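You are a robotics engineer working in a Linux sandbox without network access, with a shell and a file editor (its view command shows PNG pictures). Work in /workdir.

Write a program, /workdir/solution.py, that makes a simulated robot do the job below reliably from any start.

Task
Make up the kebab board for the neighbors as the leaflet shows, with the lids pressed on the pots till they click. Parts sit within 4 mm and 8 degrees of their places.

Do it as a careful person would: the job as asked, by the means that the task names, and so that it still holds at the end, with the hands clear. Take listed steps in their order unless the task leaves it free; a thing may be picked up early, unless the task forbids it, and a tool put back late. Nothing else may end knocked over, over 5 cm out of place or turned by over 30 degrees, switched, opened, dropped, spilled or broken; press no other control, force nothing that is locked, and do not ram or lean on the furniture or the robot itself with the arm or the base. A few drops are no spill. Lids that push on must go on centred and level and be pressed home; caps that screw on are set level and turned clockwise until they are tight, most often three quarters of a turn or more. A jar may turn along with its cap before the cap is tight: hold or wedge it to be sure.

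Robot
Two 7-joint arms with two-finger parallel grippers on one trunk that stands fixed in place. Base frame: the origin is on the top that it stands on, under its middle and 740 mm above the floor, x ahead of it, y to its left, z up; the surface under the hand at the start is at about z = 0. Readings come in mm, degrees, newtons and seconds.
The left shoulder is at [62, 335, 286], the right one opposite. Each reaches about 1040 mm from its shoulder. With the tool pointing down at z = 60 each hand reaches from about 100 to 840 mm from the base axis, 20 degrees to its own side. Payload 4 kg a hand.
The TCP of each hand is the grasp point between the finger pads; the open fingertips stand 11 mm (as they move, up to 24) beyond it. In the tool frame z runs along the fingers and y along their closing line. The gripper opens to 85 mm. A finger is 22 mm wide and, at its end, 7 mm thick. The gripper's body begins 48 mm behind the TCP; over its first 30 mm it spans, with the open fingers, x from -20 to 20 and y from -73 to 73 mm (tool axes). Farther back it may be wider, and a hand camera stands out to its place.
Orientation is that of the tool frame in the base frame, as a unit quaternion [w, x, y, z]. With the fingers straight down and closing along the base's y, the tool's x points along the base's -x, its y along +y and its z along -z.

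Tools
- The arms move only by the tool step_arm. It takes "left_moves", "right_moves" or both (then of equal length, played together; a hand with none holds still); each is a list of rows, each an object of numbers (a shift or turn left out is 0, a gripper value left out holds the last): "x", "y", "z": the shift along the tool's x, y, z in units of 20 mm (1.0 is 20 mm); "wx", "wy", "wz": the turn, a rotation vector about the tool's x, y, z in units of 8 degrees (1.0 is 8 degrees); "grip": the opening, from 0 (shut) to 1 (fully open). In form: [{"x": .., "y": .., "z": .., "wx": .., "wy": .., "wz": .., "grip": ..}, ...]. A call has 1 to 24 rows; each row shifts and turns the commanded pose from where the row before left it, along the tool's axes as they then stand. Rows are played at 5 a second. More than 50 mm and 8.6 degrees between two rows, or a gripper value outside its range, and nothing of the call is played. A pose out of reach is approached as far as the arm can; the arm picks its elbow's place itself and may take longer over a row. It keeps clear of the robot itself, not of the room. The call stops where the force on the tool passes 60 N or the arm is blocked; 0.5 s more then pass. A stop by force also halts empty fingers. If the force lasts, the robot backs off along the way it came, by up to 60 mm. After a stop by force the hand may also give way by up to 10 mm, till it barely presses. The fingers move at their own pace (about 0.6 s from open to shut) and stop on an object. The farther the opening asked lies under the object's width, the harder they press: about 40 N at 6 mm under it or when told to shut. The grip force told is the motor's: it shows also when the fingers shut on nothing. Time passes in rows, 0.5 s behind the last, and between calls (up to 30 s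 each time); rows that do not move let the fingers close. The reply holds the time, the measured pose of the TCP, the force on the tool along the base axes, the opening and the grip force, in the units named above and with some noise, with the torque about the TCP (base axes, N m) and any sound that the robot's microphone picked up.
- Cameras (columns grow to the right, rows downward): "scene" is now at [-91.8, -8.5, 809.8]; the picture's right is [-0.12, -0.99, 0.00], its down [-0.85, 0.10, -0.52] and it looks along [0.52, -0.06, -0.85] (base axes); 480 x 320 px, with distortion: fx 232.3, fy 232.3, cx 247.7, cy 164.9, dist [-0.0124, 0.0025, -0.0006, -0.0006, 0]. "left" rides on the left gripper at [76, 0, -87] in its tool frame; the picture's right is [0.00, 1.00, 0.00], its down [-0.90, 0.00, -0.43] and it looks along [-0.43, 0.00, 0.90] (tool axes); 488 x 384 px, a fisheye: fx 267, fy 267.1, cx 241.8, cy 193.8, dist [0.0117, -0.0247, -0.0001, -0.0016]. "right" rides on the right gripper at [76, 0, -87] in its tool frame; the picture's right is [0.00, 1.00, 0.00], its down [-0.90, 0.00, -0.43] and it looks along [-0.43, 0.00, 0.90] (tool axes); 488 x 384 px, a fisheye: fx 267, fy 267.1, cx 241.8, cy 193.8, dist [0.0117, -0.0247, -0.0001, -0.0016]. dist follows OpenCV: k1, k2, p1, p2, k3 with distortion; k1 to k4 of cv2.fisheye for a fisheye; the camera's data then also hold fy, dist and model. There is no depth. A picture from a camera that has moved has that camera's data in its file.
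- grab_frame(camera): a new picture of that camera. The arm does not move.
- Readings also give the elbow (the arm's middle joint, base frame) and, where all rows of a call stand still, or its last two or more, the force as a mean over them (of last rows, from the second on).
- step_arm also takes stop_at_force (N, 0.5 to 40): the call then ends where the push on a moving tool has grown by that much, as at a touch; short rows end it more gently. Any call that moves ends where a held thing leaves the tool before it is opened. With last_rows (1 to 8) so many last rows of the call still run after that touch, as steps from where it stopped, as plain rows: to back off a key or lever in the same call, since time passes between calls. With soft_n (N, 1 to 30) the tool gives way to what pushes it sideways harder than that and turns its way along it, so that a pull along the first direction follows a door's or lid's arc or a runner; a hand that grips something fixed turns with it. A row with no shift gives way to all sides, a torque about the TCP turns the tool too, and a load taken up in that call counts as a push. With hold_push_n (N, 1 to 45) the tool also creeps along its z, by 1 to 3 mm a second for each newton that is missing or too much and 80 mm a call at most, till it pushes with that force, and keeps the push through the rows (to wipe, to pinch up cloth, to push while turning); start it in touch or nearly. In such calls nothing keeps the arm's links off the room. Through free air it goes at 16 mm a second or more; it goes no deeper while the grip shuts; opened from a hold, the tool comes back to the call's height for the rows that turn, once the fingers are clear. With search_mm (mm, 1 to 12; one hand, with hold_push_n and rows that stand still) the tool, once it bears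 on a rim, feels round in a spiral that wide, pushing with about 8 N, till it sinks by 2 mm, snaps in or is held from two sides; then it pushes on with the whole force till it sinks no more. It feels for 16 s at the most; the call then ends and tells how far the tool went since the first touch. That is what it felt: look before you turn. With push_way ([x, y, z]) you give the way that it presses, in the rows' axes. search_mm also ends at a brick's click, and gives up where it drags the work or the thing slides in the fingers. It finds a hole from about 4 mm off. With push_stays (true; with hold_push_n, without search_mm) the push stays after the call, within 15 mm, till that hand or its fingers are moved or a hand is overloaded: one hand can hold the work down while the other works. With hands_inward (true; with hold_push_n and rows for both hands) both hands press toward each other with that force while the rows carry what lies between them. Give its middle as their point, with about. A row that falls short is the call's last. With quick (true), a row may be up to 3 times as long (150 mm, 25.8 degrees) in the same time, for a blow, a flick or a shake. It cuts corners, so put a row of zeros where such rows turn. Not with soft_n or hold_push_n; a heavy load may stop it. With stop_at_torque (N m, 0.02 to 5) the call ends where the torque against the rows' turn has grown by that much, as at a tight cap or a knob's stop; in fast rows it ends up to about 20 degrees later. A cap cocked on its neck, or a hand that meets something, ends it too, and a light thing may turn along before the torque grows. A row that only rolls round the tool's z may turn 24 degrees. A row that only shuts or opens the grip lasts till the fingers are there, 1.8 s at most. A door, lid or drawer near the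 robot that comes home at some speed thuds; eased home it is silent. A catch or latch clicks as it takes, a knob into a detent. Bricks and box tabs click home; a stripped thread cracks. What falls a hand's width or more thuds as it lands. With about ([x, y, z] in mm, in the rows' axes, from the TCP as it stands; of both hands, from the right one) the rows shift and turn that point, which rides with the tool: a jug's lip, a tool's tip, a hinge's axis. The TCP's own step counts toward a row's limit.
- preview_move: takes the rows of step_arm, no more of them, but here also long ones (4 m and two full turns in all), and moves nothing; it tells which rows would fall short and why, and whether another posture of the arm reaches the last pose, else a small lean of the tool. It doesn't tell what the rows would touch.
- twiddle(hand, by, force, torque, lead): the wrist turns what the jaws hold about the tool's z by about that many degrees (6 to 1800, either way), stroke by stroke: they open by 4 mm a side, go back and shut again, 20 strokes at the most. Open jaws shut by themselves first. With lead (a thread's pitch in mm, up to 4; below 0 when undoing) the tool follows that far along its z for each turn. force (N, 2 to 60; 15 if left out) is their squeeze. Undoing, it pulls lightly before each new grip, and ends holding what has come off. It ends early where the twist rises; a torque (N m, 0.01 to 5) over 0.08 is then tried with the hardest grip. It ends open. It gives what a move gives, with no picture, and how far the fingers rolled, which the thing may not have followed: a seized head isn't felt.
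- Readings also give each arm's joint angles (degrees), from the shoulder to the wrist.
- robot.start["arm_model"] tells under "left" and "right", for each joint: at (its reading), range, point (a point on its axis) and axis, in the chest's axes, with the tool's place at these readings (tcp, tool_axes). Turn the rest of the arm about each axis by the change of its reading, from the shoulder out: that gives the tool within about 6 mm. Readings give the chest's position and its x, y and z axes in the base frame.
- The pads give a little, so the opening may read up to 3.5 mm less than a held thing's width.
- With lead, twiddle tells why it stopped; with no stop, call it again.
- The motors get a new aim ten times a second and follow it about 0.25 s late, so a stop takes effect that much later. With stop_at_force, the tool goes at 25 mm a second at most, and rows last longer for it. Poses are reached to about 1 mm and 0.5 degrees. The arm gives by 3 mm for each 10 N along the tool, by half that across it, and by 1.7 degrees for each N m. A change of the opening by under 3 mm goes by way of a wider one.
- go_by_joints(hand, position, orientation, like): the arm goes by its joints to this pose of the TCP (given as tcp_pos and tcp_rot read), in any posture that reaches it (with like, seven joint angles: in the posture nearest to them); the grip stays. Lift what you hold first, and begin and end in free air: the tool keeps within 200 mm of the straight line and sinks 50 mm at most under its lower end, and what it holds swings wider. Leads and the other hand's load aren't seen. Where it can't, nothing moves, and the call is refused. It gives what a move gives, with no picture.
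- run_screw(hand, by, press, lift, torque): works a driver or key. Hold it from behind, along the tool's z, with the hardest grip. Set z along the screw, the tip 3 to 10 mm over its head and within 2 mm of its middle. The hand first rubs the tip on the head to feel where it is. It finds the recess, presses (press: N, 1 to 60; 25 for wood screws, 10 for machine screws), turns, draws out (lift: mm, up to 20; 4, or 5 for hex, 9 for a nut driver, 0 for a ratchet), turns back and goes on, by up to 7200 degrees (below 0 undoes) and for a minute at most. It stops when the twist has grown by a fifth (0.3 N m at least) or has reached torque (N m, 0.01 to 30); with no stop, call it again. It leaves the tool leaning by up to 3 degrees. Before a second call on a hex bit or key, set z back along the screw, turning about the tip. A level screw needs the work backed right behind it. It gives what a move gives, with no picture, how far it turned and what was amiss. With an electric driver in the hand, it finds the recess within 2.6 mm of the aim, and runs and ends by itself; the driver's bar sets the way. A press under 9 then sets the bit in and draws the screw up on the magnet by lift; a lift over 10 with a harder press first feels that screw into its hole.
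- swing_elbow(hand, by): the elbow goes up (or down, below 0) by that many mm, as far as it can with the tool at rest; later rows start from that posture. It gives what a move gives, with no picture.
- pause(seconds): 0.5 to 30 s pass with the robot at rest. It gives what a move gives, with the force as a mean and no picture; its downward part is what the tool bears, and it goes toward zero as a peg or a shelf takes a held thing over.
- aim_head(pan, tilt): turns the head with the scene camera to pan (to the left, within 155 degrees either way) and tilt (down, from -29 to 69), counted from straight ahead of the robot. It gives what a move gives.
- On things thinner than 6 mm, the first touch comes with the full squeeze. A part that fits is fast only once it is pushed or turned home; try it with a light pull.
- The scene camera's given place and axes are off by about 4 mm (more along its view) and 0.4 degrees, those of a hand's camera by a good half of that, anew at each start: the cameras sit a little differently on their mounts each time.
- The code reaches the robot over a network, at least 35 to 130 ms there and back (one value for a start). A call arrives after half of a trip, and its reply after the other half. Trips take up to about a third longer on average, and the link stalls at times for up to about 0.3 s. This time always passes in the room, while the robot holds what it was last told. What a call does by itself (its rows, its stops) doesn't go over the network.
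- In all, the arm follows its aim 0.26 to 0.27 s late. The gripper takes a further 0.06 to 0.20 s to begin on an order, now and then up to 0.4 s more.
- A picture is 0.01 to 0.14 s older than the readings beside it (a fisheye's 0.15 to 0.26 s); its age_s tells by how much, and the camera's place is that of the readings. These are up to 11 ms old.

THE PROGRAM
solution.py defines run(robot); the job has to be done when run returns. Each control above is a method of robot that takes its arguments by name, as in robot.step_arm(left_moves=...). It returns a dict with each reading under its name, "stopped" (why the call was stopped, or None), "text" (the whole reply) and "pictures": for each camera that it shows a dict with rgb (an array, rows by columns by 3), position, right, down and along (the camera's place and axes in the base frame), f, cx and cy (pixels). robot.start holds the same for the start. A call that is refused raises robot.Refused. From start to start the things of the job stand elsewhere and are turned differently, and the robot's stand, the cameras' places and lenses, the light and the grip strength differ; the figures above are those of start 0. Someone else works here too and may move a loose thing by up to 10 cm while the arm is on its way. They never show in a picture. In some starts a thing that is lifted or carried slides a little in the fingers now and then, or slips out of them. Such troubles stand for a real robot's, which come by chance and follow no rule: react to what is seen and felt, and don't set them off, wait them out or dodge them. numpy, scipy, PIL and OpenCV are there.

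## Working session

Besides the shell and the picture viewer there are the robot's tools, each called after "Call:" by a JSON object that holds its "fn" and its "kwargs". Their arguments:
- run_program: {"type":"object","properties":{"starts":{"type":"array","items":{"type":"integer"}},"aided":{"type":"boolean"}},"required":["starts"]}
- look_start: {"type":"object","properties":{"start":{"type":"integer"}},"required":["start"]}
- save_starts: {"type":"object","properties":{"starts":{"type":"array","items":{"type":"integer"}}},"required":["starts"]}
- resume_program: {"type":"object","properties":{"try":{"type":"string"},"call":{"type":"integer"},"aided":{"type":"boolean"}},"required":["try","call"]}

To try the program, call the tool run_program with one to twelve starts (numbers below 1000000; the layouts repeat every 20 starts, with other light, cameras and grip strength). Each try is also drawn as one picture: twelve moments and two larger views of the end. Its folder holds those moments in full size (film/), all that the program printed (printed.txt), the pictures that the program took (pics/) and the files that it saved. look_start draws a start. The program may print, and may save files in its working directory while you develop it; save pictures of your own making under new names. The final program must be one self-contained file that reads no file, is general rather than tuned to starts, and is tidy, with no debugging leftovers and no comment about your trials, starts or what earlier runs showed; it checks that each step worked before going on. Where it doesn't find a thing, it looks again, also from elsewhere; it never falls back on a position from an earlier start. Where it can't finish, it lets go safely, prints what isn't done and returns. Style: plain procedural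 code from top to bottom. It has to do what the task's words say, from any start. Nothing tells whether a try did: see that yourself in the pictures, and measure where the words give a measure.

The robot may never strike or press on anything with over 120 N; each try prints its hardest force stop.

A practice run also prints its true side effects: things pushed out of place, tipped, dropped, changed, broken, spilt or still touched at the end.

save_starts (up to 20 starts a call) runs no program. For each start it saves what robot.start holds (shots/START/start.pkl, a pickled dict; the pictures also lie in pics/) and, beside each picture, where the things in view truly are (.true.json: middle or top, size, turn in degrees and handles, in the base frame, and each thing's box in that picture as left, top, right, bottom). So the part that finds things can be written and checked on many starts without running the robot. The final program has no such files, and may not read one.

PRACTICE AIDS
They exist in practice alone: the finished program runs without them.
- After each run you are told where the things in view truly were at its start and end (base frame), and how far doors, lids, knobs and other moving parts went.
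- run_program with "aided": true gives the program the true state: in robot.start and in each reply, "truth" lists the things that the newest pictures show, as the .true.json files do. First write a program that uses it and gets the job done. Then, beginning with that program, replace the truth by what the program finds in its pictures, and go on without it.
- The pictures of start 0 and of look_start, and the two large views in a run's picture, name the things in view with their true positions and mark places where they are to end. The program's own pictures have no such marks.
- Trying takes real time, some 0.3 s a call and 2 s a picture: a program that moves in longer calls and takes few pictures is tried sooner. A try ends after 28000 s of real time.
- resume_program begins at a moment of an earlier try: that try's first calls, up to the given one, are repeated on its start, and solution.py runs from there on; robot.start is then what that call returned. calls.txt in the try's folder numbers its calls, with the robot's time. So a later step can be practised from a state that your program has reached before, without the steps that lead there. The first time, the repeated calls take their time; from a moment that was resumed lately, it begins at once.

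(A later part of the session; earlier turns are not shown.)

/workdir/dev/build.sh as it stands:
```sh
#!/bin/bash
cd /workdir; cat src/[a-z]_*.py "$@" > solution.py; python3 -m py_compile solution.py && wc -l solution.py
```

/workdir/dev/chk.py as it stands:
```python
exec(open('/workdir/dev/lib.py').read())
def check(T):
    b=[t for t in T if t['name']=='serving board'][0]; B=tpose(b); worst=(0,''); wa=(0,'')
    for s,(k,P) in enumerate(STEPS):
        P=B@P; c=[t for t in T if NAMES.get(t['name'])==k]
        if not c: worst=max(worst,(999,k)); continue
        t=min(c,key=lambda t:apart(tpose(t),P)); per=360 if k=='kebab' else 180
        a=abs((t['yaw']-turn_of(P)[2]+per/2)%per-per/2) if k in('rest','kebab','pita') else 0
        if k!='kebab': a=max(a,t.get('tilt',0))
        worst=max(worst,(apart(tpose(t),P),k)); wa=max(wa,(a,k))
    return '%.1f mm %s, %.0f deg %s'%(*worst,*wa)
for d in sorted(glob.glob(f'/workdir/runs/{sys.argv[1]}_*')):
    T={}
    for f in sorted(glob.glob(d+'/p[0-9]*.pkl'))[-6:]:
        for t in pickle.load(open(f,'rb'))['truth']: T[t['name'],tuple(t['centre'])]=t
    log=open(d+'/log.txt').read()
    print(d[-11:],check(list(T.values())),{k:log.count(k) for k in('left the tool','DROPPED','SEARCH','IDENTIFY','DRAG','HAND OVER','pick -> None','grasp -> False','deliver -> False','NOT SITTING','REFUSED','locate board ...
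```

```bash
cd /workdir; cp dev/final_1.py solution.py; R=$(ls runs | tail -1 | cut -c1-3); python3 dev/chk.py $R; python3 dev/room.py $R 18; grep -E "TOUCH|roomier|route|REFUSED|Traceback|DRAG" runs/${R}_*/log.txt | cut -c6-190 | head -120
```

```text
027_start48 1.4 mm rice, 0 deg rest {} end; cpu 145 wall 1230
027_start49 2.1 mm kebab, 1 deg rest {'left the tool': 2, 'SEARCH': 2, 'IDENTIFY': 2} end; cpu 173 wall 1387
027_start54 1.9 mm tzatziki, 1 deg pita {'SEARCH': 2, 'IDENTIFY': 1} end; cpu 152 wall 1272
027_start61 2.7 mm kebab, 1 deg pita {'left the tool': 2, 'SEARCH': 2, 'IDENTIFY': 2} end; cpu 163 wall 1344
027_start62 2.2 mm pita, 0 deg rest {'IDENTIFY': 1, 'pick -> None': 1, 'grasp -> False': 1} end; cpu 164 wall 1326
027_start67 1.8 mm rice, 0 deg rest {} end; cpu 133 wall 1164
027_start48 wall 732 
     stG shR pick: 11 (call 401) 
     stG shR deliver: 11 (call 402) 
     stG shR pick/grasp: 14 (call 398) 
     stG sill pick: 18 (call 356)
027_start49 wall 732 
     stG sill pick: 0 (call 89) 
     stG sill pick/peek: 0 (call 92) 
     stG sill search/view: 3 (call 107) 
     stG sill pick/grasp: 4 (call 97) 
     stG sill deliver: 4 (call 141) 
     stG shR search/view: 14 (call 440) 
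     stG shR search/view/park: 14 (call 443) 
     stG shR pick: 17 (call 406)
027_start54 wall 680 
     stG sill pick: 6 (call 279) 
     stG sill view: 10 (call 36) 
     stG sill pick/grasp: 12 (call 277) 
     stG sill deliver: 13 (call 281) 
     stG sill search/view: 16 (call 304) 
     stG shR pick: 16 (call 405) 
     stG shR pick/grasp: 16 (call 409)
027_start61 wall 736 
     stG sill pick: 3 (call 212) 
     stG sill pick/grasp: 10 (call 205) 
     stG sill deliver: 11 (call 213) 
     stG leaflet pick: 13 (call 426) 
     stG leaflet pick/grasp: 14 (call 430)
027_start62 wall 736 
     stG leaflet pick/view: 3 (call 413) 
     stG sill pick: 8 (call 190) 
     stG leaflet pick/view/park: 8 (call 407) 
     stG sill pick/grasp: 10 (call 194) 
     stG shR pick: 10 (call 341) 
     stG sill deliver: 12 (call 202) 
     stG shR pick/grasp: 13 (call 334) 
     stG leaflet pick/grasp: 14 (call 397) 
     stG leaflet pick: 15 (call 105) 
     stG shR deliver: 17 (call 342)
027_start67 wall 732 
     stG sill pick: 4 (call 379) 
     stG leaflet pick/grasp: 13 (call 476) 
     stG sill pick/grasp: 14 (call 376) 
     stG sill deliver: 18 (call 380)
027_start48/log.txt:[239 t495 p49]   roomier left [ 202.3 -183.4  152. ] [ 0. 15.  0.] 15 26
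027_start48/log.txt:[252 t523 p51]   roomier left [ 202.3 -184.7  142.3] [13.   7.5  0. ] 14 29
027_start48/log.txt:[353 t696 p69]   roomier right [ 598.7 -279.1  132.1] [-7.5 13.   0. ] 18 26
027_start48/log.txt:[367 t725 p71]   roomier right [ 598.9 -279.2  123.3] [-7.5 13.   0. ] 21 29
027_start48/log.txt:[387 t761 p74]   roomier left [ 200.9 -347.6  132. ] [13.   7.5  0. ] 17 26
027_start48/log.txt:[401 t792 p76]   roomier left [ 195.  -352.2  125. ] [26. 15.  0.] 11 36
027_start48/log.txt:[434 t851 p82]   roomier left [387.3 -53.5 162.1] [  7.5 -13.    0. ] 20 29
027_start48/log.txt:[468 t912 p88]   roomier right [315.9 -54.1 159.9] [  7.5 -13.    0. ] 20 29
027_start48/log.txt:[501 t967 p94]   roomier right [243.8 -55.  160.6] [  7.5 -13.    0. ] 20 29
027_start49/log.txt:[86 t206 p21]   roomier left [600.8 268.9 163.7] [-26.  15.   0.] 1 27
027_start49/log.txt:[104 t258 p24]   TOUCH [] left [-0.1 -5.2 23.9] F [-0.5, 0.1, 0.2]
027_start49/log.txt:[106 t260 p24]   roomier left [600.1 251.1 240. ] [-15.   0.  15.] 13 28
027_start49/log.txt:[106 t260 p24]   roomier left [600.1 281.1 131.3] [-26. -15.   0.] 3 26
027_start49/log.txt:[112 t269 p25]   roomier left [607.3 351.7 186.4] [-7.5 13.   0. ] 21 29
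027_start49/log.txt:[112 t269 p25]   roomier left [600.1 251.1 240. ] [-13.   -7.5  15. ] 13 26
027_start49/log.txt:[118 t282 p26]   roomier left [607.3 351.7 186.4] [-7.5 13.   0. ] 21 29
027_start49/log.txt:[126 t297 p28]   roomier left [602.1 292.6 166.8] [-26.  15.   0.] 1 27
027_start49/log.txt:[140 t338 p30]   roomier left [603.2 304.7 162. ] [-26.  15.   0.] 5 31
027_start49/log.txt:[249 t540 p51]   roomier right [271.8 289.8 138.3] [0. 0. 0.] 25 25
027_start49/log.txt:[359 t746 p71]   roomier right [ 613.  -387.4  132. ] [-26.  15.   0.] 10 34
027_start49/log.txt:[373 t778 p73]   roomier right [ 616.9 -391.1  124.6] [-15.   0.   0.] 10 25
027_start49/log.txt:[406 t842 p78]   roomier left [ 152.5 -232.5  125.2] [15.  0.  0.] 23 34
027_start49/log.txt:[423 t866 p81]   roomier left [ 222.6 -385.3  132. ] [13.   7.5  0. ] 20 28
027_start49/log.txt:[436 t889 p83]   TOUCH [] left [-2.7 11.3 61.3] F [-0.9, -1.2, -0.4]
027_start49/log.txt:[438 t891 p83]   roomier left [ 225.4 -317.2  224.7] [15.  0.  0.] 14 28
027_start49/log.txt:[442 t896 p84]   roomier left [ 225.4 -317.2  224.7] [15.  0.  0.] 14 28
027_start49/log.txt:[498 t1006 p95]   roomier right [ 424.9 -159.1  160.6] [  7.5 -13.    0. ] 20 31
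027_start49/log.txt:[530 t1060 p101]   roomier right [ 352.9 -162.1  159.3] [13.  -7.5  0. ] 20 26
027_start49/log.txt:[563 t1117 p107]   roomier right [ 280.7 -165.   160.9] [13.  -7.5  0. ] 20 26
027_start54/log.txt:[33 t72 p9]   roomier left [555.  388.9 240. ] [-15.   0.  15.] 11 26
027_start54/log.txt:[38 t83 p10]   roomier left [555.  388.9 240. ] [-15.   0.  15.] 11 26
027_start54/log.txt:[42 t98 p11]   roomier left [194.2 328.9 240.3] [  7.5 -13.    0. ] 23 27
027_start54/log.txt:[46 t110 p12]   roomier left [194.2 328.9 240.3] [13.   7.5  0. ] 23 37
027_start54/log.txt:[59 t154 p16]   route left seed 0 stops 3 cpu 1.5 [228.  534.9 240.3]
027_start54/log.txt:[280 t584 p57]   roomier right [ 589.9 -365.4  144.7] [-15.   0.   0.] 12 27
027_start54/log.txt:[301 t620 p61]   roomier right [ 579.2 -559.4  159.4] [-13.   -7.5   0. ] 16 28
027_start54/log.txt:[306 t631 p62]   roomier right [ 546.  -517.   198.6] [0. 0. 0.] 25 25
027_start54/log.txt:[306 t631 p62]   roomier right [ 579.2 -559.4  159.4] [-13.   -7.5   0. ] 16 28
027_start54/log.txt:[311 t641 p63]   roomier right [ 546.  -517.   198.6] [0. 0. 0.] 25 25
027_start54/log.txt:[372 t757 p74]   roomier left [ 210.7 -361.2  132. ] [ 7.5 13.   0. ] 21 32
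027_start54/log.txt:[386 t788 p76]   roomier left [ 206.  -365.1  125. ] [ 7.5 13.   0. ] 19 30
027_start54/log.txt:[403 t814 p79]   roomier left [  65.  -161.2  132.1] [ 7.5 13.   0. ] 17 27
027_start54/log.txt:[416 t837 p81]   roomier left [  64.2 -160.7  122.9] [-13.    7.5   0. ] 18 29
027_start54/log.txt:[449 t893 p87]   roomier left [ 353.7 -112.2  161.4] [13.  -7.5  0. ] 20 26
027_start54/log.txt:[483 t958 p93]   roomier right [ 282.5 -116.2  160.4] [13.  -7.5  0. ] 20 25
027_start54/log.txt:[516 t1013 p99]   roomier right [ 210.6 -119.7  161. ] [13.  -7.5  0. ] 20 26
027_start61/log.txt:[198 t434 p42]   roomier left [609.6 165.3 139.4] [-15.   0.   0.] 10 25
027_start61/log.txt:[212 t462 p44]   roomier left [620.1 163.2 133.7] [-15.   0.   0.] 11 26
027_start61/log.txt:[296 t612 p59]   TOUCH ['shift'] left [ 0.3 -0.4  0.4] F [-0.5, 0.2, -0.4]
027_start61/log.txt:[351 t715 p70]   TOUCH [] left [ 4.4  9.2 32.2] F [0.1, 0.2, -0.3]
027_start61/log.txt:[393 t795 p79]   roomier right [ 592.3 -669.5  132. ] [0. 0. 0.] 25 25
027_start61/log.txt:[423 t852 p84]   roomier right [ 626.1 -530.9  132. ] [ -7.5 -13.    0. ] 14 27
027_start61/log.txt:[437 t880 p86]   roomier right [ 631.  -529.3  123.6] [ -7.5 -13.    0. ] 18 28
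027_start61/log.txt:[471 t939 p92]   roomier right [ 361.1 -382.9  160.8] [  0. -15.   0.] 20 32
027_start61/log.txt:[504 t992 p98]   roomier right [ 289.7 -383.3  162.3] [13.  -7.5  0. ] 20 26
027_start61/log.txt:[537 t1052 p104]   roomier right [ 217.4 -386.4  162.2] [  7.5 -13.    0. ] 20 30
027_start62/log.txt:[56 t145 p16]   route left seed 0 stops 4 cpu 7.3 [440.6 549.8 163.8]
027_start62/log.txt:[187 t405 p40]   roomier left [603.9 511.7 138.4] [-26.  15.   0.] 8 34
027_start62/log.txt:[201 t435 p42]   roomier left [607.4 512.1 128.5] [-13.    7.5   0. ] 13 26
027_start62/log.txt:[328 t659 p65]   roomier left [ 220.4 -223.   132. ] [ 7.5 13.   0. ] 22 37
027_start62/log.txt:[341 t683 p67]   roomier left [ 216.3 -227.2  122.9] [15.  0.  0.] 17 27
027_start62/log.txt:[386 t756 p75]   roomier left [ 617.9 -127.7  128. ] [-13.    7.5   0. ] 21 27
027_start62/log.txt:[401 t784 p77]   roomier left [ 638.5 -111.4  143. ] [-26. -15.   0.] 8 25
027_start62/log.txt:[401 t784 p77]   roomier left [ 617.3 -127.6  128.7] [-13.    7.5   0. ] 22 27
027_start62/log.txt:[406 t790 p78]   roomier left [ 638.5 -111.4  143. ] [-26. -15.   0.] 8 25
027_start62/log.txt:[407 t793 p78]   route left seed 0 stops 3 cpu 2.7 [280. 660. 336.]
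027_start62/log.txt:[410 t809 p78]   roomier right [622.4 -96.7 190. ] [-25.  -43.3  15. ] 3 29
027_start62/log.txt:[415 t820 p79]   roomier right [ 595.1 -127.2  182.2] [ -7.5 -13.   15. ] 19 25
027_start62/log.txt:[415 t820 p79]   roomier right [622.4 -96.7 190. ] [-25.  -43.3  15. ] 3 29
027_start62/log.txt:[420 t830 p80]   roomier right [ 604.8 -186.7  132.1] [-13.    7.5   0. ] 23 36
027_start62/log.txt:[420 t830 p80]   roomier right [ 595.1 -127.2  182.2] [  0. -15.  15.] 19 33
027_start62/log.txt:[435 t870 p82]   roomier right [ 605.8 -186.7  123.5] [-7.5 13.   0. ] 22 30
027_start62/log.txt:[470 t932 p88]   roomier right [378.4  27.1 161. ] [  0. -15.   0.] 20 32
027_start62/log.txt:[503 t986 p94]   roomier right [306.1  27.8 159.9] [  7.5 -13.    0. ] 20 30
027_start62/log.txt:[536 t1047 p100]   roomier right [234.1  27.8 159.7] [-13.   -7.5   0. ] 20 26
027_start62/log.txt:[553 t1075 p103]   roomier right [295.  287.3 193. ] [  0. -15.   0.] 21 25
027_start62/log.txt:[557 t1083 p104]   roomier right [295.  287.3 193. ] [15.  0.  0.] 21 36
027_start67/log.txt:[41 t104 p12]   roomier left [ 212.  -329.2  225.5] [ 7.5 13.   0. ] 21 32
027_start67/log.txt:[45 t115 p13]   roomier left [ 212.  -329.2  225.5] [15.  0.  0.] 21 36
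027_start67/log.txt:[379 t751 p74]   roomier right [ 648.2 -482.1  124.9] [-13.   -7.5   0. ] 17 28
027_start67/log.txt:[413 t814 p80]   roomier right [ 377.5 -267.6  160. ] [13.  -7.5  0. ] 20 27
027_start67/log.txt:[446 t868 p86]   roomier right [ 305.5 -272.9  161.5] [13.  -7.5  0. ] 20 26
027_start67/log.txt:[479 t924 p92]   roomier right [ 233.5 -276.8  162.6] [ 0.  0. 15.] 20 34
```

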